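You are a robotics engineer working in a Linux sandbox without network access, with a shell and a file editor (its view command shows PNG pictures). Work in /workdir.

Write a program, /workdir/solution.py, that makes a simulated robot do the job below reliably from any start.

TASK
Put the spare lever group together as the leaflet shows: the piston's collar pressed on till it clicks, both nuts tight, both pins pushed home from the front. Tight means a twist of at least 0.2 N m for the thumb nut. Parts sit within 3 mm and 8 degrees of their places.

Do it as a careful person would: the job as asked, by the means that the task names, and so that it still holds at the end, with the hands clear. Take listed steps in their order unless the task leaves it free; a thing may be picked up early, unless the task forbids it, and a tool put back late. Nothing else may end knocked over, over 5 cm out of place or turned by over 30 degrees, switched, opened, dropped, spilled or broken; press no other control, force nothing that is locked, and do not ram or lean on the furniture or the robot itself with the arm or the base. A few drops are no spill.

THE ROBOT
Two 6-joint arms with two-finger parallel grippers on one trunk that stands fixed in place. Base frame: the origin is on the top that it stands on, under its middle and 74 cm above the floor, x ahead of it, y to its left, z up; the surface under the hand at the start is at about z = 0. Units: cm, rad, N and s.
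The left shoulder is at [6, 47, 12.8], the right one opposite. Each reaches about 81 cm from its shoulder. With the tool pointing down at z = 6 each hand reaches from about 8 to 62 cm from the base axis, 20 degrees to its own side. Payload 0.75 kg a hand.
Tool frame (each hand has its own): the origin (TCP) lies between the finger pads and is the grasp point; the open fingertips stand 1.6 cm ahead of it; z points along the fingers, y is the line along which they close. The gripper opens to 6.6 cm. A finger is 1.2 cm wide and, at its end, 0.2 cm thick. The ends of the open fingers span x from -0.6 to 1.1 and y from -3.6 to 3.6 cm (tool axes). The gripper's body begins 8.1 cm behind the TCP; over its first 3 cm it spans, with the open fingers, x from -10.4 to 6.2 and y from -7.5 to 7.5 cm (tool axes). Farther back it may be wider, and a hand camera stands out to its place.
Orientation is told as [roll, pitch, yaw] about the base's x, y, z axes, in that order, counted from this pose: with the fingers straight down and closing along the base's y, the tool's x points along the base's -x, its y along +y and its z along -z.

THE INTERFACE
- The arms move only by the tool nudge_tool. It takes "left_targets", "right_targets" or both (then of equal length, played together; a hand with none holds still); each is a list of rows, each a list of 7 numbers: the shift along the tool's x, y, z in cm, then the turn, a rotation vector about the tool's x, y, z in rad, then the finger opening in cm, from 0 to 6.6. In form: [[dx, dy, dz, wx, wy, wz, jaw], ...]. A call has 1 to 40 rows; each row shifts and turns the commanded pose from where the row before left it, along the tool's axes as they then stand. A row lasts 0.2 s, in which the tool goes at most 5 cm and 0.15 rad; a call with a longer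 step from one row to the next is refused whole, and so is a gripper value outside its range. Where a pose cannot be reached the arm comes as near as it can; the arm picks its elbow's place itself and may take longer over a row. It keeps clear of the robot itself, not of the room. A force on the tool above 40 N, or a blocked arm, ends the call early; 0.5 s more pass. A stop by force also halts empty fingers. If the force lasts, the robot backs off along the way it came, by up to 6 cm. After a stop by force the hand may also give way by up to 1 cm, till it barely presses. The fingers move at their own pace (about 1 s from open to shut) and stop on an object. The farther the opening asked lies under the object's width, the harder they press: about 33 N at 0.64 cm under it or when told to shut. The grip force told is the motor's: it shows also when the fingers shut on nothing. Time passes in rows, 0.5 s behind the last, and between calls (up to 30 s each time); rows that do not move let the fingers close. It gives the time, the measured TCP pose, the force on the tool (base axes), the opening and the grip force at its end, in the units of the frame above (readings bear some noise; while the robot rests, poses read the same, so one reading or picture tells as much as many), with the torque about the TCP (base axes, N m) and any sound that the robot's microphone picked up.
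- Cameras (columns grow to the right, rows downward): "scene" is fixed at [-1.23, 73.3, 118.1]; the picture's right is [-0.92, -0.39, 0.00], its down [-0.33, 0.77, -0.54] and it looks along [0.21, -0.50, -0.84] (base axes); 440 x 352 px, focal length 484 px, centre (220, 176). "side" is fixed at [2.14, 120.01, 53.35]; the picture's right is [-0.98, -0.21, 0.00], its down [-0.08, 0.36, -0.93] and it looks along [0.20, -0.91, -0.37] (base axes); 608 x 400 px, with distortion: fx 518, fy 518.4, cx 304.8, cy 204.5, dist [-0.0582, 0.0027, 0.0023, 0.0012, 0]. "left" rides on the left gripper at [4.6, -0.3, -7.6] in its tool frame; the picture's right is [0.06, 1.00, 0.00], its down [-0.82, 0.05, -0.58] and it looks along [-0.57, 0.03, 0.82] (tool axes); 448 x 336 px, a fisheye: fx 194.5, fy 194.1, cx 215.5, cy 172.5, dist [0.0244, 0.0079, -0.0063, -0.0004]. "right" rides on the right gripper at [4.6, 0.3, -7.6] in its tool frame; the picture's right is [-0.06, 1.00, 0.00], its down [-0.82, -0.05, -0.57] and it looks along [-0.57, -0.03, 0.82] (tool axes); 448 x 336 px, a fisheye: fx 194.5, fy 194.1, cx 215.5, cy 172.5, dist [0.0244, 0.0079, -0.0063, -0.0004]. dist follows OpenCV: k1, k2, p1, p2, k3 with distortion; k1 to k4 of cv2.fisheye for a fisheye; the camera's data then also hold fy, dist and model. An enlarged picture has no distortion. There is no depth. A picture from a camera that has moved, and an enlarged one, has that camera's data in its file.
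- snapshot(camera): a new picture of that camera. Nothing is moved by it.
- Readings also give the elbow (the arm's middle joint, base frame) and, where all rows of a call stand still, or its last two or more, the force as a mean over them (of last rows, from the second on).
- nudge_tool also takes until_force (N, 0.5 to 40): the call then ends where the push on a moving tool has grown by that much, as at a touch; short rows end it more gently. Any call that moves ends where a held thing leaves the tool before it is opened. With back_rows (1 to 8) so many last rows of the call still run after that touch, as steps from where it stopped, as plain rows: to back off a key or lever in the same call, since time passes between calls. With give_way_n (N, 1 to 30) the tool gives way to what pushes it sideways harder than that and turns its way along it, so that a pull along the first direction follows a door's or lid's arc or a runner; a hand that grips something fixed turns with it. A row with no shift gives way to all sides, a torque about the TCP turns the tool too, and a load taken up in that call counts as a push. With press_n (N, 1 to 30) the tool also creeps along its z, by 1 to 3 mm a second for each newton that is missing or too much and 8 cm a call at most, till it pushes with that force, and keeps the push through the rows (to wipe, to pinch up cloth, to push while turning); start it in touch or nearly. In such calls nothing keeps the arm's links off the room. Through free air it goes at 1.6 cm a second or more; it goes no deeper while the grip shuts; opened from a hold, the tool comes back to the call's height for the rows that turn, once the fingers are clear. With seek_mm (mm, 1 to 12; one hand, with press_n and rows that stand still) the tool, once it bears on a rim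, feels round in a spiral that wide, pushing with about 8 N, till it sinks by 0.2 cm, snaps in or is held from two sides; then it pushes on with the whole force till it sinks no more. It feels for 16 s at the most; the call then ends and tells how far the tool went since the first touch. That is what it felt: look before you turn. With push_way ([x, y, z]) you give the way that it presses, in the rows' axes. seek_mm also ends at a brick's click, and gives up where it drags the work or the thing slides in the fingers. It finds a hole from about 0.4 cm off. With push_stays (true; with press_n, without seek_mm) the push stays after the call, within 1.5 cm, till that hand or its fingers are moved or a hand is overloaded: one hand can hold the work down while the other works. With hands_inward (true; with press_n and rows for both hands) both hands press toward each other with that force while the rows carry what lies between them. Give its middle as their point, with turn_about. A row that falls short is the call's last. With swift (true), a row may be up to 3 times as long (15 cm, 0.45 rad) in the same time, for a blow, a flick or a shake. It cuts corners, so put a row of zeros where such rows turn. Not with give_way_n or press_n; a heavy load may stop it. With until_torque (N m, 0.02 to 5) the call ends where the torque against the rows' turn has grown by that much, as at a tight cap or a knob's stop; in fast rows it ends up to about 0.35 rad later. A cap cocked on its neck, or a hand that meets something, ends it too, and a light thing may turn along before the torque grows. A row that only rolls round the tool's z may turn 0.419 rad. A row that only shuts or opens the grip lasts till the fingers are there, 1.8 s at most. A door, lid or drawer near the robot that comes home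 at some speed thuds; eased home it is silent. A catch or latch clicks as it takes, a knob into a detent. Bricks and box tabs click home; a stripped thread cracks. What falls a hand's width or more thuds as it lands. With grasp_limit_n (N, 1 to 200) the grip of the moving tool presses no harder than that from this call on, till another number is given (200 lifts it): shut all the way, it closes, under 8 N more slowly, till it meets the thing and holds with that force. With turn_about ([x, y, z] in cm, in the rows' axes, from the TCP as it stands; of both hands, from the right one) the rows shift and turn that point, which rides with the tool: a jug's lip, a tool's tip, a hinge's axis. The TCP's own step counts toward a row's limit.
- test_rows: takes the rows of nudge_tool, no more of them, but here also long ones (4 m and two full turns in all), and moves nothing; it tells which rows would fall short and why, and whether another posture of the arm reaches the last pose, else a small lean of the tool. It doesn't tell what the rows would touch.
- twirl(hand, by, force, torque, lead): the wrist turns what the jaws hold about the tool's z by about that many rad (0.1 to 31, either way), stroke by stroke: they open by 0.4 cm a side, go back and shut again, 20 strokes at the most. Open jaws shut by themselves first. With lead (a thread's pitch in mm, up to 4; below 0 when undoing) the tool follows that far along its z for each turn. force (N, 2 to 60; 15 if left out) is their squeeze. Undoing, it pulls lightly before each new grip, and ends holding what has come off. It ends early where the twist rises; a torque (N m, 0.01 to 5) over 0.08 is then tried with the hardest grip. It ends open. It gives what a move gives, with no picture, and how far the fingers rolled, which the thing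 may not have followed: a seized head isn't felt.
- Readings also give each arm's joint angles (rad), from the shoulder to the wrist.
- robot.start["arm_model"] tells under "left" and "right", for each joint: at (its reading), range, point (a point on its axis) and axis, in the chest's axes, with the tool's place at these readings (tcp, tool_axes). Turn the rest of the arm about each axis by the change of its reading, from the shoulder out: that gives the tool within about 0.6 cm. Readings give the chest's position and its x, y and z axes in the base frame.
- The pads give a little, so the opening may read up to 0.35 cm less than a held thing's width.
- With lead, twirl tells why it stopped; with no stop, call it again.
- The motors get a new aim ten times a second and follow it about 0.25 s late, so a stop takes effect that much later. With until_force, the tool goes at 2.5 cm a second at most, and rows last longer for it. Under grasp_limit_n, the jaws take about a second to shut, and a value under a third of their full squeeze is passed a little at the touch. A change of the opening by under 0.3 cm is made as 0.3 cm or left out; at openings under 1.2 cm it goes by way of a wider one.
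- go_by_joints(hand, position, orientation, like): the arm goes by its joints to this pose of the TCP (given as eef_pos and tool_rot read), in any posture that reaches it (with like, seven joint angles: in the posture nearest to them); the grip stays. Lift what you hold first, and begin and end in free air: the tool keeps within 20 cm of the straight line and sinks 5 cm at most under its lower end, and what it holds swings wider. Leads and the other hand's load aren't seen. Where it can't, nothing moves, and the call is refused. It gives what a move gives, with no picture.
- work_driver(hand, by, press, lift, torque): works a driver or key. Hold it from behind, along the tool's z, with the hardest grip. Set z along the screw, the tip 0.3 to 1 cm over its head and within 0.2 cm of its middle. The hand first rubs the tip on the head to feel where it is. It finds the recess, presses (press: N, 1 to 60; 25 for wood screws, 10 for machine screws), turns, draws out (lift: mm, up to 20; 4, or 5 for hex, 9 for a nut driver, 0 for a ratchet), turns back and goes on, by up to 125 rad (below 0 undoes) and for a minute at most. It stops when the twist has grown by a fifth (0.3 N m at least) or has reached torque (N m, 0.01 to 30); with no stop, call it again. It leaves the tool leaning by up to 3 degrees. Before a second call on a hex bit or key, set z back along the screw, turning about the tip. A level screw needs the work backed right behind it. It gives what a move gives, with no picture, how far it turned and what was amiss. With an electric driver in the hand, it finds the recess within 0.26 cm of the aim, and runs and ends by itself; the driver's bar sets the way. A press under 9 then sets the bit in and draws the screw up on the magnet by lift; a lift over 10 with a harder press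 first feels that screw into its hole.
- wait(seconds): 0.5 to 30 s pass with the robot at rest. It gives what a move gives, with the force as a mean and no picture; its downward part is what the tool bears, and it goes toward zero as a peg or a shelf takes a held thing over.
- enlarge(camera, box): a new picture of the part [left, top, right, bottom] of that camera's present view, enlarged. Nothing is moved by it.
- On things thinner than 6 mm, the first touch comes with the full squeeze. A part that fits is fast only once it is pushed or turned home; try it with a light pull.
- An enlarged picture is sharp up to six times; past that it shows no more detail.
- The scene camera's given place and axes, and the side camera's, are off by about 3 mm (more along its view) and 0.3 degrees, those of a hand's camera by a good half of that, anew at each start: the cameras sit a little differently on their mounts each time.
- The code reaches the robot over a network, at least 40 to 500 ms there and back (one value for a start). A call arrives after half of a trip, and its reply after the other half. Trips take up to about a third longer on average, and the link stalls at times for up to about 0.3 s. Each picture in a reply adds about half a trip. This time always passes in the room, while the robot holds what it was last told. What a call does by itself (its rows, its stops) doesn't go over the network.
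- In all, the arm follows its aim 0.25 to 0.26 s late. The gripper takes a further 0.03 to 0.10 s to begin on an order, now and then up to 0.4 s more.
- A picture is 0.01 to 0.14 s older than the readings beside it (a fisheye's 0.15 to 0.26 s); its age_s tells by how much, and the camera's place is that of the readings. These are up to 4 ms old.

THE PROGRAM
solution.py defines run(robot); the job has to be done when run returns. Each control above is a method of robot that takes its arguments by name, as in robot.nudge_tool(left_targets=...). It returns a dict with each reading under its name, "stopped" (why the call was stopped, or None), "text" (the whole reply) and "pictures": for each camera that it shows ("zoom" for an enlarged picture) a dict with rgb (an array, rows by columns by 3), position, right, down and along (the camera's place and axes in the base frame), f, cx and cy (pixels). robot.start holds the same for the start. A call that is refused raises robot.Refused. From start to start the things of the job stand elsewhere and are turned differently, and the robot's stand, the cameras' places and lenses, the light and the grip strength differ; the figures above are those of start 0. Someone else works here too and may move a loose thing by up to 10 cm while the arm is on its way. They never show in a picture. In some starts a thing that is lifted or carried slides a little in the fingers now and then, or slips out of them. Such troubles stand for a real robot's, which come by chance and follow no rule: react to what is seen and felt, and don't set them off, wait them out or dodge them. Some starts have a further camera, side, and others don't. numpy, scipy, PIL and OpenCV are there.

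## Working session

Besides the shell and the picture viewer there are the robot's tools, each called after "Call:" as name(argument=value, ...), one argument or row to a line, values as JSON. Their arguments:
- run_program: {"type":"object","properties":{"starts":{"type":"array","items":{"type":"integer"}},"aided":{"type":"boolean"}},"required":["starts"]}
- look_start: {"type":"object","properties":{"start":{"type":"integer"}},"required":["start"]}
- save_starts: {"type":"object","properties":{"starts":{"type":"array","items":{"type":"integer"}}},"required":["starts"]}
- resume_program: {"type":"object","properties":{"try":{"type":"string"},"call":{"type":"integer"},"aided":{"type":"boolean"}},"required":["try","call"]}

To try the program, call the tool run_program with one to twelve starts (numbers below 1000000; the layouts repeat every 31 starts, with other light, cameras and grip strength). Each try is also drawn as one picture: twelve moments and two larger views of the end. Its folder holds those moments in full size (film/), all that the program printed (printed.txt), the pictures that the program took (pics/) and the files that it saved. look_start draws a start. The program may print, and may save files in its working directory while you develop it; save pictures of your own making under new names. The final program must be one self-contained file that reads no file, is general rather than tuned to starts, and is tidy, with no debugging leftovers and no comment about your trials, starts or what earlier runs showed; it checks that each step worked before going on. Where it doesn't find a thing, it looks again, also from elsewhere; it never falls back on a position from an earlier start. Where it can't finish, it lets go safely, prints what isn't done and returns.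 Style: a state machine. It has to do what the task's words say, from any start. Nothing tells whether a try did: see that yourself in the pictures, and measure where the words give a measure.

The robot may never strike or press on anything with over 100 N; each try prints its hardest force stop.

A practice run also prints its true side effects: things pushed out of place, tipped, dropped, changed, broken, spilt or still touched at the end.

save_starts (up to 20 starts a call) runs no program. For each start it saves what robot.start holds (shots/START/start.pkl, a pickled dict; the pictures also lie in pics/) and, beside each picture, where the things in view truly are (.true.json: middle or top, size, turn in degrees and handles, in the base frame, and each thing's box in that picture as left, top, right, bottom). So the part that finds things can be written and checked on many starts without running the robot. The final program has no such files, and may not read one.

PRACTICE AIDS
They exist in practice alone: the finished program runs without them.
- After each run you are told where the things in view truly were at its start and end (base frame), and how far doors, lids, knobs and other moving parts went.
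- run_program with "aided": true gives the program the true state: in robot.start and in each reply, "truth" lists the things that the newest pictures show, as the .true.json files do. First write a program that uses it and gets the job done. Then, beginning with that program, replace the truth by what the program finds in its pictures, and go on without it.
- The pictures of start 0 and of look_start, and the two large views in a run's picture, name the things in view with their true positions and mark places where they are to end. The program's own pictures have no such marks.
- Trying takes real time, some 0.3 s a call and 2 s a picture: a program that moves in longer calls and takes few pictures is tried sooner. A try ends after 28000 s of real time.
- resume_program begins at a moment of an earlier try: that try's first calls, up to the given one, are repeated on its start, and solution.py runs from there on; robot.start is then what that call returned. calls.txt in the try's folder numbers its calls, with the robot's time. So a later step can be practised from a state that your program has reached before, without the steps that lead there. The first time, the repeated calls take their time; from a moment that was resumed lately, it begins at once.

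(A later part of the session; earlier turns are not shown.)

Call:
run_program(
  starts=[1022,1023,1024,1025,1026,1027,1028,1029,1030,1031,1032,1033],
)

```text
start 1022: the program ran to its end; ended at 305 s after 157 calls; force stops 0; side effects: none; picture: runs/091_start1022/film.png
truly, at the start (base frame, cm): spare group head middle [14.6, 24.3, 7.9], turned 166.0 degrees; cylinder liner middle [36.7, 29.6, 3.2], turned 112.0 degrees; piston middle [45.2, 30.8, 6.4], turned -100.0 degrees; piston seal middle [22.2, 39.5, 0.4], turned -91.0 degrees; piston seal middle [10.8, 1.2, 0.4], turned -136.0 degrees; spacer ring middle [33.1, 13.0, 0.4], turned 45.0 degrees; cylinder cover middle [28.0, -16.3, 2.3], turned -84.0 degrees; hand lever middle [40.2, -21.6, 3.9], turned -84.0 degrees; cross pin middle [32.0, -25.4, 3.4], turned -84.0 degrees; cross pin middle [32.5, -30.4, 3.4], turned -84.0 degrees; piston collar middle [41.0, 12.9, 0.8], turned -118.0 degrees; thumb nut middle [22.1, -26.0, 1.6], turned -84.0 degrees; thumb nut middle [22.7, -32.0, 1.6], turned -84.0 degrees; parts board middle [31.2, -22.5, 2.4], turned -84.0 degrees; lever group leaflet middle [59.3, 3.6, 13.3], turned -90.0 degrees; mill crank middle [36.6, 49.2, 16.3], turned -90.0 degrees
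truly, at the end (base frame, cm): spare group head middle [14.6, 24.3, 7.9], turned 166.0 degrees; cylinder liner middle [36.7, 29.6, 3.2], turned 112.0 degrees; piston middle [20.8, 0.0, 6.4], turned -90.0 degrees; piston seal middle [22.2, 39.5, 0.4], turned -91.0 degrees; piston seal middle [10.8, 1.2, 0.4], turned -136.0 degrees; spacer ring middle [33.1, 13.0, 0.4], turned 45.0 degrees; cylinder cover middle [28.0, -16.3, 2.3], turned -84.0 degrees; hand lever middle [40.2, -21.6, 3.9], turned -84.0 degrees; cross pin middle [32.0, -25.4, 3.4], turned -84.0 degrees; cross pin middle [32.5, -30.4, 3.4], turned -84.0 degrees; piston collar middle [41.0, 12.9, 0.8], turned -118.0 degrees; thumb nut middle [22.1, -26.0, 1.6], turned -84.0 degrees; thumb nut middle [22.7, -32.0, 1.6], turned -84.0 degrees; mill crank middle [36.6, 49.2, 16.3], turned -90.0 degrees; crank nut middle [36.6, 53.4, 16.3], turned -90.0 degrees; mill hopper middle [36.6, 53.4, 11.5], turned -90.0 degrees
Trouble while trying to put the liner in: no grip for the liner
Trouble while trying to put the liner in: no grip for the liner
Trouble while trying to put the liner in: no grip for the liner
Trouble while trying to put the liner in: no grip for the liner
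Trouble while trying to put the liner in: no grip for the liner
Trouble while trying to put the liner in: no grip for the liner
Trouble while trying to put the liner in: no grip for the liner
Not done: put the liner in; put the piston in; put the first seal on; put the spacer ring on; put the second seal on; put the collar on; press the collar till it clicks; put the cover on; start a thumb nut; run a thumb nut down; start a thumb nut; run a thumb nut down; tighten a thumb nut; tighten a thumb nut; turn the piston rod into line; put the lever on; put a pin in; put a pin in; push a pin home; push a pin home

start 1023: the program ran to its end; ended at 1351 s after 849 calls; force stops 0; side effects: none; picture: runs/091_start1023/film.png
truly, at the start (base frame, cm): spare group head middle [27.0, 6.0, 7.9], turned 89.0 degrees; cylinder liner middle [47.2, 15.1, 3.2], turned 58.0 degrees; piston middle [42.8, 34.7, 6.4], turned -104.0 degrees; piston seal middle [22.9, 31.2, 0.4], turned -112.0 degrees; piston seal middle [28.5, 39.6, 0.4], turned -136.0 degrees; spacer ring middle [39.2, 6.1, 0.4], turned 13.0 degrees; cylinder cover middle [29.2, -18.7, 2.3], turned -63.0 degrees; hand lever middle [42.4, -19.5, 3.9], turned -63.0 degrees; cross pin middle [36.0, -25.9, 3.4], turned -63.0 degrees; cross pin middle [38.2, -30.4, 3.4], turned -63.0 degrees; piston collar middle [34.5, 25.3, 0.8], turned -52.0 degrees; thumb nut middle [26.9, -29.9, 1.6], turned -63.0 degrees; thumb nut middle [31.8, -35.2, 1.6], turned 98.0 degrees; parts board middle [34.3, -23.4, 2.4], turned -63.0 degrees; lever group leaflet middle [64.3, 2.2, 13.3], turned -91.0 degrees; mill crank middle [41.6, 49.2, 16.3], turned -90.0 degrees
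truly, at the end (base frame, cm): spare group head middle [27.0, 6.0, 7.9], turned 89.0 degrees; cylinder liner middle [27.0, 2.0, 6.4], turned 60.0 degrees; piston middle [27.0, 2.0, 9.4], turned 89.0 degrees; piston seal middle [27.0, 2.0, 4.2], turned -126.0 degrees; piston seal middle [27.0, 2.0, 5.8], turned -144.0 degrees; spacer ring middle [27.0, 2.0, 5.0], turned 72.0 degrees; cylinder cover middle [27.0, 2.0, 10.1], turned 89.0 degrees; hand lever middle [27.0, 7.4, 14.8], turned 89.0 degrees; cross pin middle [27.3, -2.8, 14.8], turned 88.0 degrees; cross pin middle [27.4, 2.0, 14.8], turned 82.0 degrees; piston collar middle [27.0, 2.0, 7.1], turned -84.0 degrees; thumb nut middle [22.4, 2.1, 11.4], turned -22.0 degrees; thumb nut middle [31.6, 1.9, 11.4], turned 60.0 degrees; mill crank middle [41.6, 49.2, 16.3], turned -90.0 degrees; crank nut middle [41.6, 53.4, 16.3], turned -90.0 degrees; mill hopper middle [41.6, 53.4, 11.5], turned -90.0 degrees
The lever group is put together.

start 1024: the program ran to its end; ended at 1547 s after 871 calls; force stops 0; side effects: none; picture: runs/091_start1024/film.png
truly, at the start (base frame, cm): spare group head middle [23.4, 8.9, 7.9], turned -102.0 degrees; cylinder liner middle [47.9, 23.4, 3.2], turned -120.0 degrees; piston middle [44.1, 35.9, 6.4], turned -99.0 degrees; piston seal middle [35.8, 41.3, 0.4], turned -61.0 degrees; piston seal middle [41.5, 12.2, 0.4], turned -153.0 degrees; spacer ring middle [25.0, 39.7, 0.4], turned 92.0 degrees; cylinder cover middle [36.4, -17.5, 2.3], turned -124.0 degrees; hand lever middle [42.3, -29.4, 3.9], turned -124.0 degrees; cross pin middle [33.5, -27.0, 3.4], turned -124.0 degrees; cross pin middle [30.7, -31.1, 3.4], turned -124.0 degrees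; piston collar middle [37.1, 26.4, 0.8], turned -92.0 degrees; thumb nut middle [25.6, -21.1, 1.6], turned -124.0 degrees; thumb nut middle [20.6, -26.3, 1.6], turned 165.0 degrees; parts board middle [34.8, -24.3, 2.4], turned -124.0 degrees; lever group leaflet middle [64.2, 3.4, 13.3], turned -90.0 degrees; mill crank middle [41.6, 49.2, 16.3], turned -90.0 degrees
truly, at the end (base frame, cm): spare group head middle [23.4, 8.9, 7.9], turned -102.0 degrees; cylinder liner middle [24.3, 12.8, 6.4], turned -57.0 degrees; piston middle [24.3, 12.8, 9.4], turned -101.0 degrees; piston seal middle [24.3, 12.8, 5.8], turned -128.0 degrees; piston seal middle [24.3, 12.8, 4.2], turned -170.0 degrees; spacer ring middle [24.3, 12.8, 5.0], turned 80.0 degrees; cylinder cover middle [24.3, 12.8, 10.1], turned -102.0 degrees; hand lever middle [23.3, 7.5, 14.8], turned -101.0 degrees; cross pin middle [24.9, 17.6, 14.8], turned -92.0 degrees; cross pin middle [23.9, 12.9, 14.8], turned -94.0 degrees; piston collar middle [24.3, 12.8, 7.1], turned -119.0 degrees; thumb nut middle [19.8, 13.8, 11.4], turned -112.0 degrees; thumb nut middle [28.8, 11.9, 11.4], turned -106.0 degrees; mill crank middle [41.6, 49.2, 16.3], turned -90.0 degrees; crank nut middle [41.6, 53.4, 16.3], turned -90.0 degrees; mill hopper middle [41.6, 53.4, 11.5], turned -90.0 degrees
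Trouble while trying to put the piston in: the left arm stopped in row 10 (left hand): the held thing left the tool; the commanded pose is now the measured one
The lever group is put together.

start 1025: the program ran to its end; ended at 1378 s after 901 calls; force stops 0; side effects: none; picture: runs/091_start1025/film.png
truly, at the start (base frame, cm): spare group head middle [32.9, 3.6, 7.9], turned -80.0 degrees; cylinder liner middle [21.7, 37.9, 3.2], turned -173.0 degrees; piston middle [49.1, 34.1, 6.4], turned -100.0 degrees; piston seal middle [36.1, 32.9, 0.4], turned 53.0 degrees; piston seal middle [14.2, 13.0, 0.4], turned 41.0 degrees; spacer ring middle [47.2, 20.2, 0.4], turned -112.0 degrees; cylinder cover middle [24.7, -17.2, 2.3], turned -91.0 degrees; hand lever middle [36.1, -23.9, 3.9], turned -91.0 degrees; cross pin middle [27.4, -26.7, 3.4], turned -91.0 degrees; cross pin middle [27.4, -31.7, 3.4], turned -91.0 degrees; piston collar middle [39.5, 22.7, 0.8], turned -121.0 degrees; thumb nut middle [17.3, -24.8, 1.6], turned 13.0 degrees; thumb nut middle [17.5, -32.1, 1.6], turned -91.0 degrees; parts board middle [27.1, -23.7, 2.4], turned -91.0 degrees; lever group leaflet middle [64.5, 3.9, 13.3], turned -89.0 degrees; mill crank middle [41.6, 49.2, 16.3], turned -90.0 degrees
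truly, at the end (base frame, cm): spare group head middle [32.9, 3.6, 7.9], turned -80.0 degrees; cylinder liner middle [32.2, 7.5, 6.4], turned 167.0 degrees; piston middle [32.2, 7.5, 9.4], turned 101.0 degrees; piston seal middle [32.2, 7.5, 5.8], turned 30.0 degrees; piston seal middle [32.2, 7.5, 4.2], turned 12.0 degrees; spacer ring middle [32.1, 7.5, 5.0], turned 12.0 degrees; cylinder cover middle [32.2, 7.5, 10.1], turned 100.0 degrees; hand lever middle [33.2, 2.2, 14.8], turned -79.0 degrees; cross pin middle [30.9, 12.2, 14.8], turned -76.0 degrees; cross pin middle [31.8, 7.4, 14.8], turned -74.0 degrees; piston collar middle [32.2, 7.5, 7.1], turned -156.0 degrees; thumb nut middle [27.6, 6.7, 11.4], turned -29.0 degrees; thumb nut middle [36.7, 8.4, 11.4], turned -21.0 degrees; mill crank middle [41.6, 49.2, 16.3], turned -90.0 degrees; crank nut middle [41.6, 53.4, 16.3], turned -90.0 degrees; mill hopper middle [41.6, 53.4, 11.5], turned -90.0 degrees
Trouble while trying to put a pin in: the pin does not come out
The lever group is put together.

start 1026: the program ran to its end; ended at 1543 s after 875 calls; force stops 0; side effects: none; picture: runs/091_start1026/film.png
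truly, at the start (base frame, cm): spare group head middle [36.1, -8.2, 7.9], turned -179.0 degrees; cylinder liner middle [37.7, 19.5, 3.2], turned 19.0 degrees; piston middle [47.3, 18.3, 6.4], turned -106.0 degrees; piston seal middle [18.4, 26.0, 0.4], turned -177.0 degrees; piston seal middle [25.3, 3.7, 0.4], turned -72.0 degrees; spacer ring middle [45.9, 10.0, 0.4], turned -158.0 degrees; cylinder cover middle [27.8, -27.5, 2.3], turned -93.0 degrees; hand lever middle [39.0, -34.7, 3.9], turned -93.0 degrees; cross pin middle [30.2, -37.1, 3.4], turned -93.0 degrees; cross pin middle [30.0, -42.1, 3.4], turned -93.0 degrees; piston collar middle [38.9, 2.8, 0.8], turned -80.0 degrees; thumb nut middle [20.4, -36.2, 1.6], turned -93.0 degrees; thumb nut middle [19.3, -43.9, 1.6], turned -27.0 degrees; crank nut middle [41.6, 43.4, 16.3], turned -90.0 degrees; mill hopper middle [41.6, 43.4, 11.5], turned -90.0 degrees; mill crank middle [41.6, 39.2, 16.3], turned -90.0 degrees
truly, at the end (base frame, cm): spare group head middle [36.1, -8.3, 7.9], turned -179.0 degrees; cylinder liner middle [40.1, -8.2, 6.4], turned -111.0 degrees; piston middle [40.0, -8.2, 9.4], turned -178.0 degrees; piston seal middle [40.0, -8.2, 5.8], turned 69.0 degrees; piston seal middle [40.1, -8.2, 4.2], turned -110.0 degrees; spacer ring middle [40.0, -8.2, 5.0], turned 136.0 degrees; cylinder cover middle [40.1, -8.2, 10.1], turned -179.0 degrees; hand lever middle [34.6, -8.4, 14.8], turned -178.0 degrees; cross pin middle [44.9, -7.6, 14.8], turned -157.0 degrees; cross pin middle [40.0, -7.8, 14.8], turned -42.0 degrees; piston collar middle [40.0, -8.2, 7.1], turned -21.0 degrees; thumb nut middle [40.0, -3.6, 11.4], turned 131.0 degrees; thumb nut middle [40.2, -12.8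, 11.4], turned -106.0 degrees; crank nut middle [41.6, 43.4, 16.3], turned -90.0 degrees; mill crank middle [41.6, 39.2, 16.3], turned -90.0 degrees; mill hopper middle [41.6, 43.4, 11.5], turned -90.0 degrees
Trouble while trying to put the liner in: the liner is not where it was
The lever group is put together.

start 1027: the program ran to its end; ended at 1547 s after 883 calls; force stops 0; side effects: none; picture: runs/091_start1027/film.png
truly, at the start (base frame, cm): spare group head middle [30.5, 7.2, 7.9], turned -99.0 degrees; cylinder liner middle [44.3, 16.4, 3.2], turned -71.0 degrees; piston middle [49.2, 34.8, 6.4], turned -64.0 degrees; piston seal middle [23.7, 31.1, 0.4], turned 146.0 degrees; piston seal middle [17.0, 0.6, 0.4], turned -157.0 degrees; spacer ring middle [45.0, 5.6, 0.4], turned 44.0 degrees; cylinder cover middle [27.8, -16.8, 2.3], turned -109.0 degrees; hand lever middle [36.5, -26.8, 3.9], turned -109.0 degrees; cross pin middle [27.4, -26.8, 3.4], turned -109.0 degrees; cross pin middle [25.8, -31.5, 3.4], turned -109.0 degrees; piston collar middle [32.0, 26.3, 0.8], turned 108.0 degrees; thumb nut middle [18.2, -23.1, 1.6], turned -109.0 degrees; thumb nut middle [16.3, -28.8, 1.6], turned -109.0 degrees; parts board middle [28.0, -23.8, 2.4], turned -109.0 degrees; lever group leaflet middle [62.7, -1.2, 13.3], turned -91.0 degrees; mill crank middle [41.6, 49.2, 16.3], turned -90.0 degrees
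truly, at the end (base frame, cm): spare group head middle [30.5, 7.2, 7.9], turned -99.0 degrees; cylinder liner middle [31.1, 11.2, 6.4], turned 29.0 degrees; piston middle [31.1, 11.1, 9.4], turned 81.0 degrees; piston seal middle [31.1, 11.1, 4.2], turned 142.0 degrees; piston seal middle [31.1, 11.1, 5.8], turned -148.0 degrees; spacer ring middle [31.0, 11.1, 5.0], turned 149.0 degrees; cylinder cover middle [31.1, 11.1, 10.1], turned 81.0 degrees; hand lever middle [30.3, 5.8, 14.8], turned -99.0 degrees; cross pin middle [31.4, 16.0, 14.8], turned -89.0 degrees; cross pin middle [30.7, 11.2, 14.8], turned -89.0 degrees; piston collar middle [31.1, 11.1, 7.1], turned 96.0 degrees; thumb nut middle [26.5, 11.9, 11.4], turned -64.0 degrees; thumb nut middle [35.6, 10.5, 11.4], turned -40.0 degrees; mill crank middle [41.6, 49.2, 16.3], turned -90.0 degrees; crank nut middle [41.6, 53.4, 16.3], turned -90.0 degrees; mill hopper middle [41.6, 53.4, 11.5], turned -90.0 degrees
Trouble while trying to put the liner in: the liner is not where it was
The lever group is put together.

start 1028: the program ran to its end; ended at 394 s after 276 calls; force stops 0; side effects: none; picture: runs/091_start1028/film.png
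truly, at the start (base frame, cm): spare group head middle [36.8, -7.1, 7.9], turned 12.0 degrees; cylinder liner middle [37.6, 12.2, 3.2], turned 84.0 degrees; piston middle [43.7, 23.6, 6.4], turned -108.0 degrees; piston seal middle [21.6, 22.0, 0.4], turned 66.0 degrees; piston seal middle [13.9, 1.3, 0.4], turned -15.0 degrees; spacer ring middle [30.5, 26.8, 0.4], turned 137.0 degrees; cylinder cover middle [35.6, -24.0, 2.3], turned -95.0 degrees; hand lever middle [46.5, -31.5, 3.9], turned -95.0 degrees; cross pin middle [37.7, -33.7, 3.4], turned -95.0 degrees; cross pin middle [37.3, -38.7, 3.4], turned -95.0 degrees; piston collar middle [25.7, 14.2, 0.8], turned -96.0 degrees; thumb nut middle [26.0, -31.9, 1.6], turned 175.0 degrees; thumb nut middle [27.4, -38.4, 1.6], turned -95.0 degrees; crank nut middle [41.6, 43.4, 16.3], turned -90.0 degrees; mill hopper middle [41.6, 43.4, 11.5], turned -90.0 degrees; mill crank middle [41.6, 39.2, 16.3], turned -90.0 degrees
truly, at the end (base frame, cm): spare group head middle [36.8, -7.1, 7.9], turned 12.0 degrees; cylinder liner middle [33.0, -7.9, 6.4], turned 174.0 degrees; piston middle [32.9, -7.9, 9.4], turned 12.0 degrees; piston seal middle [21.6, 22.0, 0.4], turned 66.0 degrees; piston seal middle [33.0, -7.9, 6.0], turned -17.0 degrees; spacer ring middle [32.6, 35.9, 0.4], turned 15.0 degrees; cylinder cover middle [35.6, -24.0, 2.3], turned -95.0 degrees; hand lever middle [46.5, -31.5, 3.9], turned -95.0 degrees; cross pin middle [37.7, -33.7, 3.4], turned -95.0 degrees; cross pin middle [37.3, -38.7, 3.4], turned -95.0 degrees; piston collar middle [25.7, 14.2, 0.8], turned -96.0 degrees; thumb nut middle [26.0, -31.9, 1.6], turned 175.0 degrees; thumb nut middle [27.4, -38.4, 1.6], turned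 -95.0 degrees; crank nut middle [41.6, 43.4, 16.3], turned -90.0 degrees; mill crank middle [41.6, 39.2, 16.3], turned -90.0 degrees; mill hopper middle [41.6, 43.4, 11.5], turned -90.0 degrees
Trouble while trying to put the liner in: the liner is not where it was
Trouble while trying to put the spacer ring on: the left arm stopped in row 11 (left hand): the held thing left the tool; the commanded pose is now the measured one
Trouble while trying to put the spacer ring on: the left arm fell short
Trouble while trying to put the spacer ring on: no grip for the spacer ring
Trouble while trying to put the spacer ring on: no grip for the spacer ring
Trouble while trying to put the spacer ring on: no grip for the spacer ring
Trouble while trying to put the spacer ring on: no grip for the spacer ring
Trouble while trying to put the spacer ring on: no grip for the spacer ring
Not done: put the spacer ring on; put the second seal on; put the collar on; press the collar till it clicks; put the cover on; start a thumb nut; run a thumb nut down; start a thumb nut; run a thumb nut down; tighten a thumb nut; tighten a thumb nut; turn the piston rod into line; put the lever on; put a pin in; put a pin in; push a pin home; push a pin home

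start 1029: the program ran to its end; ended at 1619 s after 845 calls; force stops 0; side effects: none; picture: runs/091_start1029/film.png
truly, at the start (base frame, cm): spare group head middle [23.3, -0.9, 7.9], turned -154.0 degrees; cylinder liner middle [38.3, 18.2, 3.2], turned 11.0 degrees; piston middle [42.7, 27.5, 6.4], turned -118.0 degrees; piston seal middle [15.1, 18.6, 0.4], turned 135.0 degrees; piston seal middle [41.1, -0.8, 0.4], turned 45.0 degrees; spacer ring middle [25.9, 31.8, 0.4], turned 49.0 degrees; cylinder cover middle [22.0, -18.7, 2.3], turned -96.0 degrees; hand lever middle [32.8, -26.4, 3.9], turned -96.0 degrees; cross pin middle [24.0, -28.4, 3.4], turned -96.0 degrees; cross pin middle [23.5, -33.4, 3.4], turned -96.0 degrees; piston collar middle [25.2, 15.9, 0.8], turned -120.0 degrees; thumb nut middle [14.2, -26.9, 1.6], turned -96.0 degrees; thumb nut middle [13.6, -32.9, 1.6], turned -96.0 degrees; crank nut middle [36.6, 48.4, 16.3], turned -90.0 degrees; mill crank middle [36.6, 44.2, 16.3], turned -90.0 degrees; mill hopper middle [36.6, 48.4, 11.5], turned -90.0 degrees
truly, at the end (base frame, cm): spare group head middle [23.3, -0.9, 7.9], turned -154.0 degrees; cylinder liner middle [26.9, 0.9, 6.4], turned -143.0 degrees; piston middle [26.9, 0.8, 9.4], turned -154.0 degrees; piston seal middle [26.9, 0.8, 5.8], turned -141.0 degrees; piston seal middle [26.9, 0.8, 4.2], turned 29.0 degrees; spacer ring middle [26.9, 0.8, 5.0], turned 28.0 degrees; cylinder cover middle [26.9, 0.9, 10.1], turned -155.0 degrees; hand lever middle [22.0, -1.6, 14.8], turned -154.0 degrees; cross pin middle [31.1, 3.3, 14.8], turned -151.0 degrees; cross pin middle [26.7, 1.2, 14.8], turned -148.0 degrees; piston collar middle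 [26.9, 0.8, 7.1], turned -64.0 degrees; thumb nut middle [28.9, -3.3, 11.4], turned -101.0 degrees; thumb nut middle [25.0, 5.0, 11.4], turned 3.0 degrees; crank nut middle [36.6, 48.4, 16.3], turned -90.0 degrees; mill crank middle [36.6, 44.2, 16.3], turned -90.0 degrees; mill hopper middle [36.6, 48.4, 11.5], turned -90.0 degrees
The lever group is put together.

start 1030: the program ran to its end; ended at 1636 s after 920 calls; force stops 0; side effects: none; picture: runs/091_start1030/film.png
truly, at the start (base frame, cm): spare group head middle [38.2, -10.4, 7.9], turned -2.0 degrees; cylinder liner middle [20.1, -7.7, 3.2], turned 103.0 degrees; piston middle [47.6, 24.2, 6.4], turned -82.0 degrees; piston seal middle [35.1, 18.2, 0.4], turned 108.0 degrees; piston seal middle [36.8, 26.3, 0.4], turned 78.0 degrees; spacer ring middle [24.6, 9.3, 0.4], turned -165.0 degrees; cylinder cover middle [36.3, -29.2, 2.3], turned -90.0 degrees; hand lever middle [47.9, -35.7, 3.9], turned -90.0 degrees; cross pin middle [39.3, -38.6, 3.4], turned -90.0 degrees; cross pin middle [39.3, -43.6, 3.4], turned -90.0 degrees; piston collar middle [38.1, 4.8, 0.8], turned -103.0 degrees; thumb nut middle [29.1, -36.3, 1.6], turned -150.0 degrees; thumb nut middle [29.7, -46.2, 1.6], turned 47.0 degrees; crank nut middle [41.6, 43.4, 16.3], turned -90.0 degrees; mill crank middle [41.6, 39.2, 16.3], turned -90.0 degrees; mill hopper middle [41.6, 43.4, 11.5], turned -90.0 degrees
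truly, at the end (base frame, cm): spare group head middle [38.2, -10.4, 7.9], turned -2.0 degrees; cylinder liner middle [34.2, -10.2, 6.4], turned 101.0 degrees; piston middle [34.2, -10.2, 9.4], turned 177.0 degrees; piston seal middle [34.2, -10.2, 5.8], turned 32.0 degrees; piston seal middle [34.3, -10.2, 4.2], turned 32.0 degrees; spacer ring middle [34.3, -10.2, 5.0], turned -104.0 degrees; cylinder cover middle [34.3, -10.3, 10.1], turned 177.0 degrees; hand lever middle [39.6, -10.4, 14.8], turned -2.0 degrees; cross pin middle [29.4, -10.4, 14.8], turned -2.0 degrees; cross pin middle [34.2, -10.6, 14.8], turned -2.0 degrees; piston collar middle [34.2, -10.2, 7.1], turned -138.0 degrees; thumb nut middle [34.4, -5.7, 11.4], turned 174.0 degrees; thumb nut middle [34.0, -14.8, 11.4], turned -37.0 degrees; crank nut middle [41.6, 43.4, 16.3], turned -90.0 degrees; mill crank middle [41.6, 39.2, 16.3], turned -90.0 degrees; mill hopper middle [41.6, 43.4, 11.5], turned -90.0 degrees
The lever group is put together.

start 1031: the program ran to its end; ended at 1317 s after 865 calls; force stops 0; side effects: none; picture: runs/091_start1031/film.png
truly, at the start (base frame, cm): spare group head middle [31.2, -7.7, 7.9], turned -160.0 degrees; cylinder liner middle [23.8, 7.9, 3.2], turned -17.0 degrees; piston middle [44.5, 10.3, 6.4], turned 38.0 degrees; piston seal middle [27.3, 19.5, 0.4], turned -98.0 degrees; piston seal middle [23.2, 28.7, 0.4], turned -137.0 degrees; spacer ring middle [45.8, 28.9, 0.4], turned 135.0 degrees; cylinder cover middle [31.4, -28.0, 2.3], turned -94.0 degrees; hand lever middle [42.4, -35.3, 3.9], turned -94.0 degrees; cross pin middle [33.7, -37.6, 3.4], turned -94.0 degrees; cross pin middle [33.3, -42.6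, 3.4], turned -94.0 degrees; piston collar middle [32.5, 12.3, 0.8], turned -111.0 degrees; thumb nut middle [23.8, -36.5, 1.6], turned -94.0 degrees; thumb nut middle [23.4, -42.5, 1.6], turned -94.0 degrees; crank nut middle [41.6, 43.4, 16.3], turned -90.0 degrees; mill hopper middle [41.6, 43.4, 11.5], turned -90.0 degrees; mill crank middle [41.6, 39.2, 16.3], turned -90.0 degrees
truly, at the end (base frame, cm): spare group head middle [31.2, -7.7, 7.9], turned -160.0 degrees; cylinder liner middle [34.8, -6.3, 6.4], turned -24.0 degrees; piston middle [34.8, -6.3, 9.4], turned 20.0 degrees; piston seal middle [34.8, -6.3, 4.2], turned 88.0 degrees; piston seal middle [34.8, -6.3, 5.8], turned 43.0 degrees; spacer ring middle [34.8, -6.3, 5.0], turned 20.0 degrees; cylinder cover middle [34.8, -6.3, 10.1], turned -160.0 degrees; hand lever middle [29.8, -8.2, 14.8], turned -159.0 degrees; cross pin middle [39.2, -4.2, 14.8], turned -151.0 degrees; cross pin middle [34.7, -5.9, 14.8], turned -150.0 degrees; piston collar middle [34.8, -6.3, 7.1], turned -148.0 degrees; thumb nut middle [33.3, -2.0, 11.4], turned -123.0 degrees; thumb nut middle [36.5, -10.6, 11.4], turned -93.0 degrees; crank nut middle [41.6, 43.4, 16.3], turned -90.0 degrees; mill crank middle [41.6, 39.2, 16.3], turned -90.0 degrees; mill hopper middle [41.6, 43.4, 11.5], turned -90.0 degrees
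The lever group is put together.

start 1032: the program ran to its end; ended at 1347 s after 876 calls; force stops 0; side effects: none; picture: runs/091_start1032/film.png
truly, at the start (base frame, cm): spare group head middle [32.7, -6.7, 7.9], turned -84.0 degrees; cylinder liner middle [19.4, 9.4, 3.2], turned 123.0 degrees; piston middle [39.7, 23.3, 6.4], turned -118.0 degrees; piston seal middle [19.2, -1.9, 0.4], turned -154.0 degrees; piston seal middle [10.3, 25.7, 0.4], turned -172.0 degrees; spacer ring middle [48.1, -1.4, 0.4], turned 65.0 degrees; cylinder cover middle [30.1, -25.4, 2.3], turned -89.0 degrees; hand lever middle [41.7, -31.7, 3.9], turned -89.0 degrees; cross pin middle [33.2, -34.8, 3.4], turned -89.0 degrees; cross pin middle [33.3, -39.8, 3.4], turned -89.0 degrees; piston collar middle [37.6, 8.9, 0.8], turned -92.0 degrees; thumb nut middle [23.3, -34.5, 1.6], turned -89.0 degrees; thumb nut middle [23.4, -40.5, 1.6], turned -89.0 degrees; crank nut middle [41.6, 43.4, 16.3], turned -90.0 degrees; mill crank middle [41.6, 39.2, 16.3], turned -90.0 degrees; mill hopper middle [41.6, 43.4, 11.5], turned -90.0 degrees
truly, at the end (base frame, cm): spare group head middle [32.7, -6.7, 7.9], turned -84.0 degrees; cylinder liner middle [32.4, -2.7, 6.4], turned 96.0 degrees; piston middle [32.3, -2.7, 9.4], turned 96.0 degrees; piston seal middle [32.3, -2.8, 4.2], turned -150.0 degrees; piston seal middle [32.3, -2.8, 5.8], turned -12.0 degrees; spacer ring middle [32.3, -2.7, 5.0], turned 81.0 degrees; cylinder cover middle [32.3, -2.8, 10.1], turned -85.0 degrees; hand lever middle [32.9, -8.1, 14.8], turned -84.0 degrees; cross pin middle [31.5, 2.0, 14.8], turned -80.0 degrees; cross pin middle [31.9, -2.7, 14.8], turned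 -81.0 degrees; piston collar middle [32.3, -2.7, 7.1], turned -100.0 degrees; thumb nut middle [36.9, -2.3, 11.4], turned 76.0 degrees; thumb nut middle [27.7, -3.2, 11.4], turned -152.0 degrees; crank nut middle [41.6, 43.4, 16.3], turned -90.0 degrees; mill crank middle [41.6, 39.2, 16.3], turned -90.0 degrees; mill hopper middle [41.6, 43.4, 11.5], turned -90.0 degrees
Trouble while trying to tighten a thumb nut: the fingers are not level with the thumb nut
The lever group is put together.

start 1033: the program ran to its end; ended at 605 s after 473 calls; force stops 0; side effects: none; picture: runs/091_start1033/film.png
truly, at the start (base frame, cm): spare group head middle [36.3, 4.2, 7.9], turned -90.0 degrees; cylinder liner middle [44.6, 23.1, 3.2], turned 109.0 degrees; piston middle [44.7, 34.4, 6.4], turned -83.0 degrees; piston seal middle [13.1, 35.6, 0.4], turned -31.0 degrees; piston seal middle [23.8, 10.5, 0.4], turned -175.0 degrees; spacer ring middle [22.0, 21.5, 0.4], turned 154.0 degrees; cylinder cover middle [30.3, -17.8, 2.3], turned -111.0 degrees; hand lever middle [38.6, -28.1, 3.9], turned -111.0 degrees; cross pin middle [29.5, -27.7, 3.4], turned -111.0 degrees; cross pin middle [27.7, -32.4, 3.4], turned -111.0 degrees; piston collar middle [33.5, 23.2, 0.8], turned -76.0 degrees; thumb nut middle [20.5, -23.6, 1.6], turned -111.0 degrees; thumb nut middle [18.8, -30.2, 1.6], turned -149.0 degrees; parts board middle [30.2, -24.8, 2.4], turned -111.0 degrees; lever group leaflet middle [64.0, 4.4, 13.3], turned -90.0 degrees; mill crank middle [41.6, 49.2, 16.3], turned -90.0 degrees
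truly, at the end (base frame, cm): spare group head middle [36.3, 4.2, 7.9], turned -90.0 degrees; cylinder liner middle [36.3, 8.2, 6.4], turned 33.0 degrees; piston middle [36.3, 8.2, 9.4], turned 90.0 degrees; piston seal middle [13.1, 35.6, 0.4], turned -31.0 degrees; spacer ring middle [36.1, 10.6, 10.9], turned -87.0 degrees; cylinder cover middle [30.3, -17.8, 2.3], turned -111.0 degrees; hand lever middle [38.6, -28.1, 3.9], turned -111.0 degrees; cross pin middle [29.5, -27.7, 3.4], turned -111.0 degrees; cross pin middle [27.7, -32.4, 3.4], turned -111.0 degrees; piston collar middle [33.5, 23.2, 0.8], turned -76.0 degrees; thumb nut middle [20.5, -23.6, 1.6], turned -111.0 degrees; thumb nut middle [18.8, -30.2, 1.6], turned -149.0 degrees; mill crank middle [41.6, 49.2, 16.3], turned -90.0 degrees; crank nut middle [41.6, 53.4, 16.3], turned -90.0 degrees; mill hopper middle [41.6, 53.4, 11.5], turned -90.0 degrees; ring burr middle [41.6, 53.4, 8.0], turned -90.0 degrees
Trouble while trying to put the spacer ring on: the left arm stopped in row 20 (left hand): the held thing left the tool; the commanded pose is now the measured one
Trouble while trying to put the spacer ring on: the spacer ring is not where it was
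Trouble while trying to put the spacer ring on: the spacer ring is not where it was
Trouble while trying to put the spacer ring on: the spacer ring is not where it was
Trouble while trying to put the spacer ring on: the spacer ring is not where it was
Trouble while trying to put the spacer ring on: the spacer ring is not where it was
Trouble while trying to put the spacer ring on: the spacer ring is not where it was
Not done: put the spacer ring on; put the second seal on; put the collar on; press the collar till it clicks; put the cover on; start a thumb nut; run a thumb nut down; start a thumb nut; run a thumb nut down; tighten a thumb nut; tighten a thumb nut; turn the piston rod into line; put the lever on; put a pin in; put a pin in; push a pin home; push a pin home
```

```bash
cd /workdir && ls runs/091_start1022 runs/091_start1022/pics | head -60 && cat runs/091_start1022/calls.txt | cut -c1-200 | head -170
```

```text
runs/091_start1022:
calls.txt
film
film.png
pics
printed.txt
solution.py

runs/091_start1022/pics:
000_left.json
000_left.png
000_right.json
000_right.png
000_scene.json
000_scene.png
000_side.json
000_side.png
005_zoom.json
005_zoom.png
007_zoom.json
007_zoom.png
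010_zoom.json
010_zoom.png
015_zoom.json
015_zoom.png
018_zoom.json
018_zoom.png
020_zoom.json
020_zoom.png
021_scene.json
021_scene.png
022_zoom.json
022_zoom.png
023_zoom.json
023_zoom.png
024_zoom.json
024_zoom.png
026_zoom.json
026_zoom.png
027_side.json
027_side.png
028_zoom.json
028_zoom.png
030_zoom.json
030_zoom.png
031_zoom.json
031_zoom.png
034_zoom.json
034_zoom.png
035_zoom.json
035_zoom.png
036_left.json
036_left.png
037_scene.json
037_scene.png
041_zoom.json
041_zoom.png
042_left.json
042_left.png
043_zoom.json
1 4.5 s nudge_tool
2 5.7 s nudge_tool
3 7.9 s nudge_tool
4 8.1 s enlarge
5 10.2 s nudge_tool
6 10.4 s enlarge
7 12.8 s nudge_tool
8 13.1 s enlarge
9 18.7 s nudge_tool
10 19.9 s nudge_tool
11 22.1 s nudge_tool
12 22.3 s enlarge
13 24.4 s nudge_tool
14 24.6 s enlarge
15 26.9 s nudge_tool
16 27.1 s enlarge
17 27.6 s snapshot
18 30.9 s enlarge
19 32.5 s enlarge
20 33.8 s enlarge
21 34.8 s enlarge
22 35.8 s snapshot
23 39.9 s enlarge
24 41.4 s enlarge
25 43.7 s enlarge
26 45.8 s nudge_tool
27 46.0 s enlarge
28 46.6 s enlarge
29 47.2 s snapshot
30 52.0 s snapshot
31 58.5 s nudge_tool
32 59.7 s nudge_tool
33 60.0 s enlarge
34 60.5 s snapshot
35 65.0 s enlarge
36 69.3 s nudge_tool
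37 69.6 s enlarge
38 70.1 s enlarge
39 70.6 s enlarge
40 71.5 s enlarge
41 72.0 s enlarge
42 72.5 s snapshot
43 76.2 s enlarge
44 77.5 s snapshot
45 83.2 s nudge_tool
46 84.4 s nudge_tool
47 84.6 s enlarge
48 85.1 s enlarge
49 85.6 s snapshot
50 93.1 s nudge_tool
51 94.3 s nudge_tool
52 94.5 s enlarge
53 95.0 s snapshot
54 98.7 s enlarge
55 100.0 s snapshot
56 101.9 s enlarge
57 102.5 s enlarge
58 103.2 s enlarge
59 106.3 s nudge_tool
60 106.6 s enlarge
61 107.2 s enlarge
62 107.7 s snapshot
63 112.6 s nudge_tool
64 113.8 s nudge_tool
65 114.0 s snapshot
66 114.6 s snapshot
67 116.4 s enlarge
68 119.6 s nudge_tool
69 120.8 s nudge_tool
70 121.1 s snapshot
71 124.4 s nudge_tool
72 125.5 s nudge_tool
73 125.8 s enlarge
74 126.8 s snapshot
75 129.4 s enlarge
76 129.8 s snapshot
77 131.7 s enlarge
78 132.2 s enlarge
79 135.1 s nudge_tool
80 136.2 s nudge_tool
81 136.5 s snapshot
82 142.4 s nudge_tool
83 143.6 s nudge_tool
84 143.8 s enlarge
85 144.4 s snapshot
86 145.8 s enlarge
87 147.3 s snapshot
88 151.3 s nudge_tool
89 151.6 s enlarge
90 152.1 s snapshot
91 155.4 s snapshot
92 158.1 s snapshot
93 160.0 s snapshot
94 161.8 s snapshot
95 167.0 s nudge_tool
96 168.2 s nudge_tool
97 169.4 s nudge_tool
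98 169.7 s enlarge
99 170.2 s enlarge
100 170.7 s snapshot
101 173.3 s snapshot
102 177.9 s nudge_tool
103 179.1 s nudge_tool
104 179.4 s enlarge
105 179.9 s enlarge
106 180.4 s enlarge
107 181.2 s snapshot
108 186.6 s nudge_tool
109 187.8 s nudge_tool
110 188.0 s enlarge
111 188.5 s enlarge
112 189.0 s enlarge
113 190.1 s enlarge
114 190.6 s enlarge
115 191.1 s snapshot
116 193.6 s snapshot
117 197.7 s nudge_tool
118 198.8 s nudge_tool
119 199.1 s enlarge
120 199.6 s enlarge
121 200.1 s snapshot
122 206.1 s nudge_tool
123 207.3 s nudge_tool
124 207.6 s enlarge
125 208.1 s snapshot
126 209.8 s enlarge
127 211.3 s snapshot
128 221.0 s nudge_tool
129 225.8 s nudge_tool
130 226.1 s snapshot
131 227.4 s nudge_tool
132 227.7 s enlarge
133 228.3 s enlarge
134 231.3 s nudge_tool
135 231.6 s enlarge
136 233.5 s nudge_tool
137 235.1 s nudge_tool
138 236.7 s nudge_tool
139 238.1 s nudge_tool
140 239.7 s nudge_tool
141 240.7 s nudge_tool
142 242.0 s nudge_tool
143 244.6 s nudge_tool
144 244.9 s enlarge
145 252.3 s nudge_tool
146 252.6 s snapshot
147 255.5 s nudge_tool
148 255.8 s enlarge
149 257.6 s nudge_tool
150 259.1 s nudge_tool
151 260.7 s nudge_tool
152 261.8 s nudge_tool
153 263.4 s nudge_tool
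154 266.4 s nudge_tool
155 266.6 s enlarge
156 303.9 s nudge_tool
157 305.2 s nudge_tool
```

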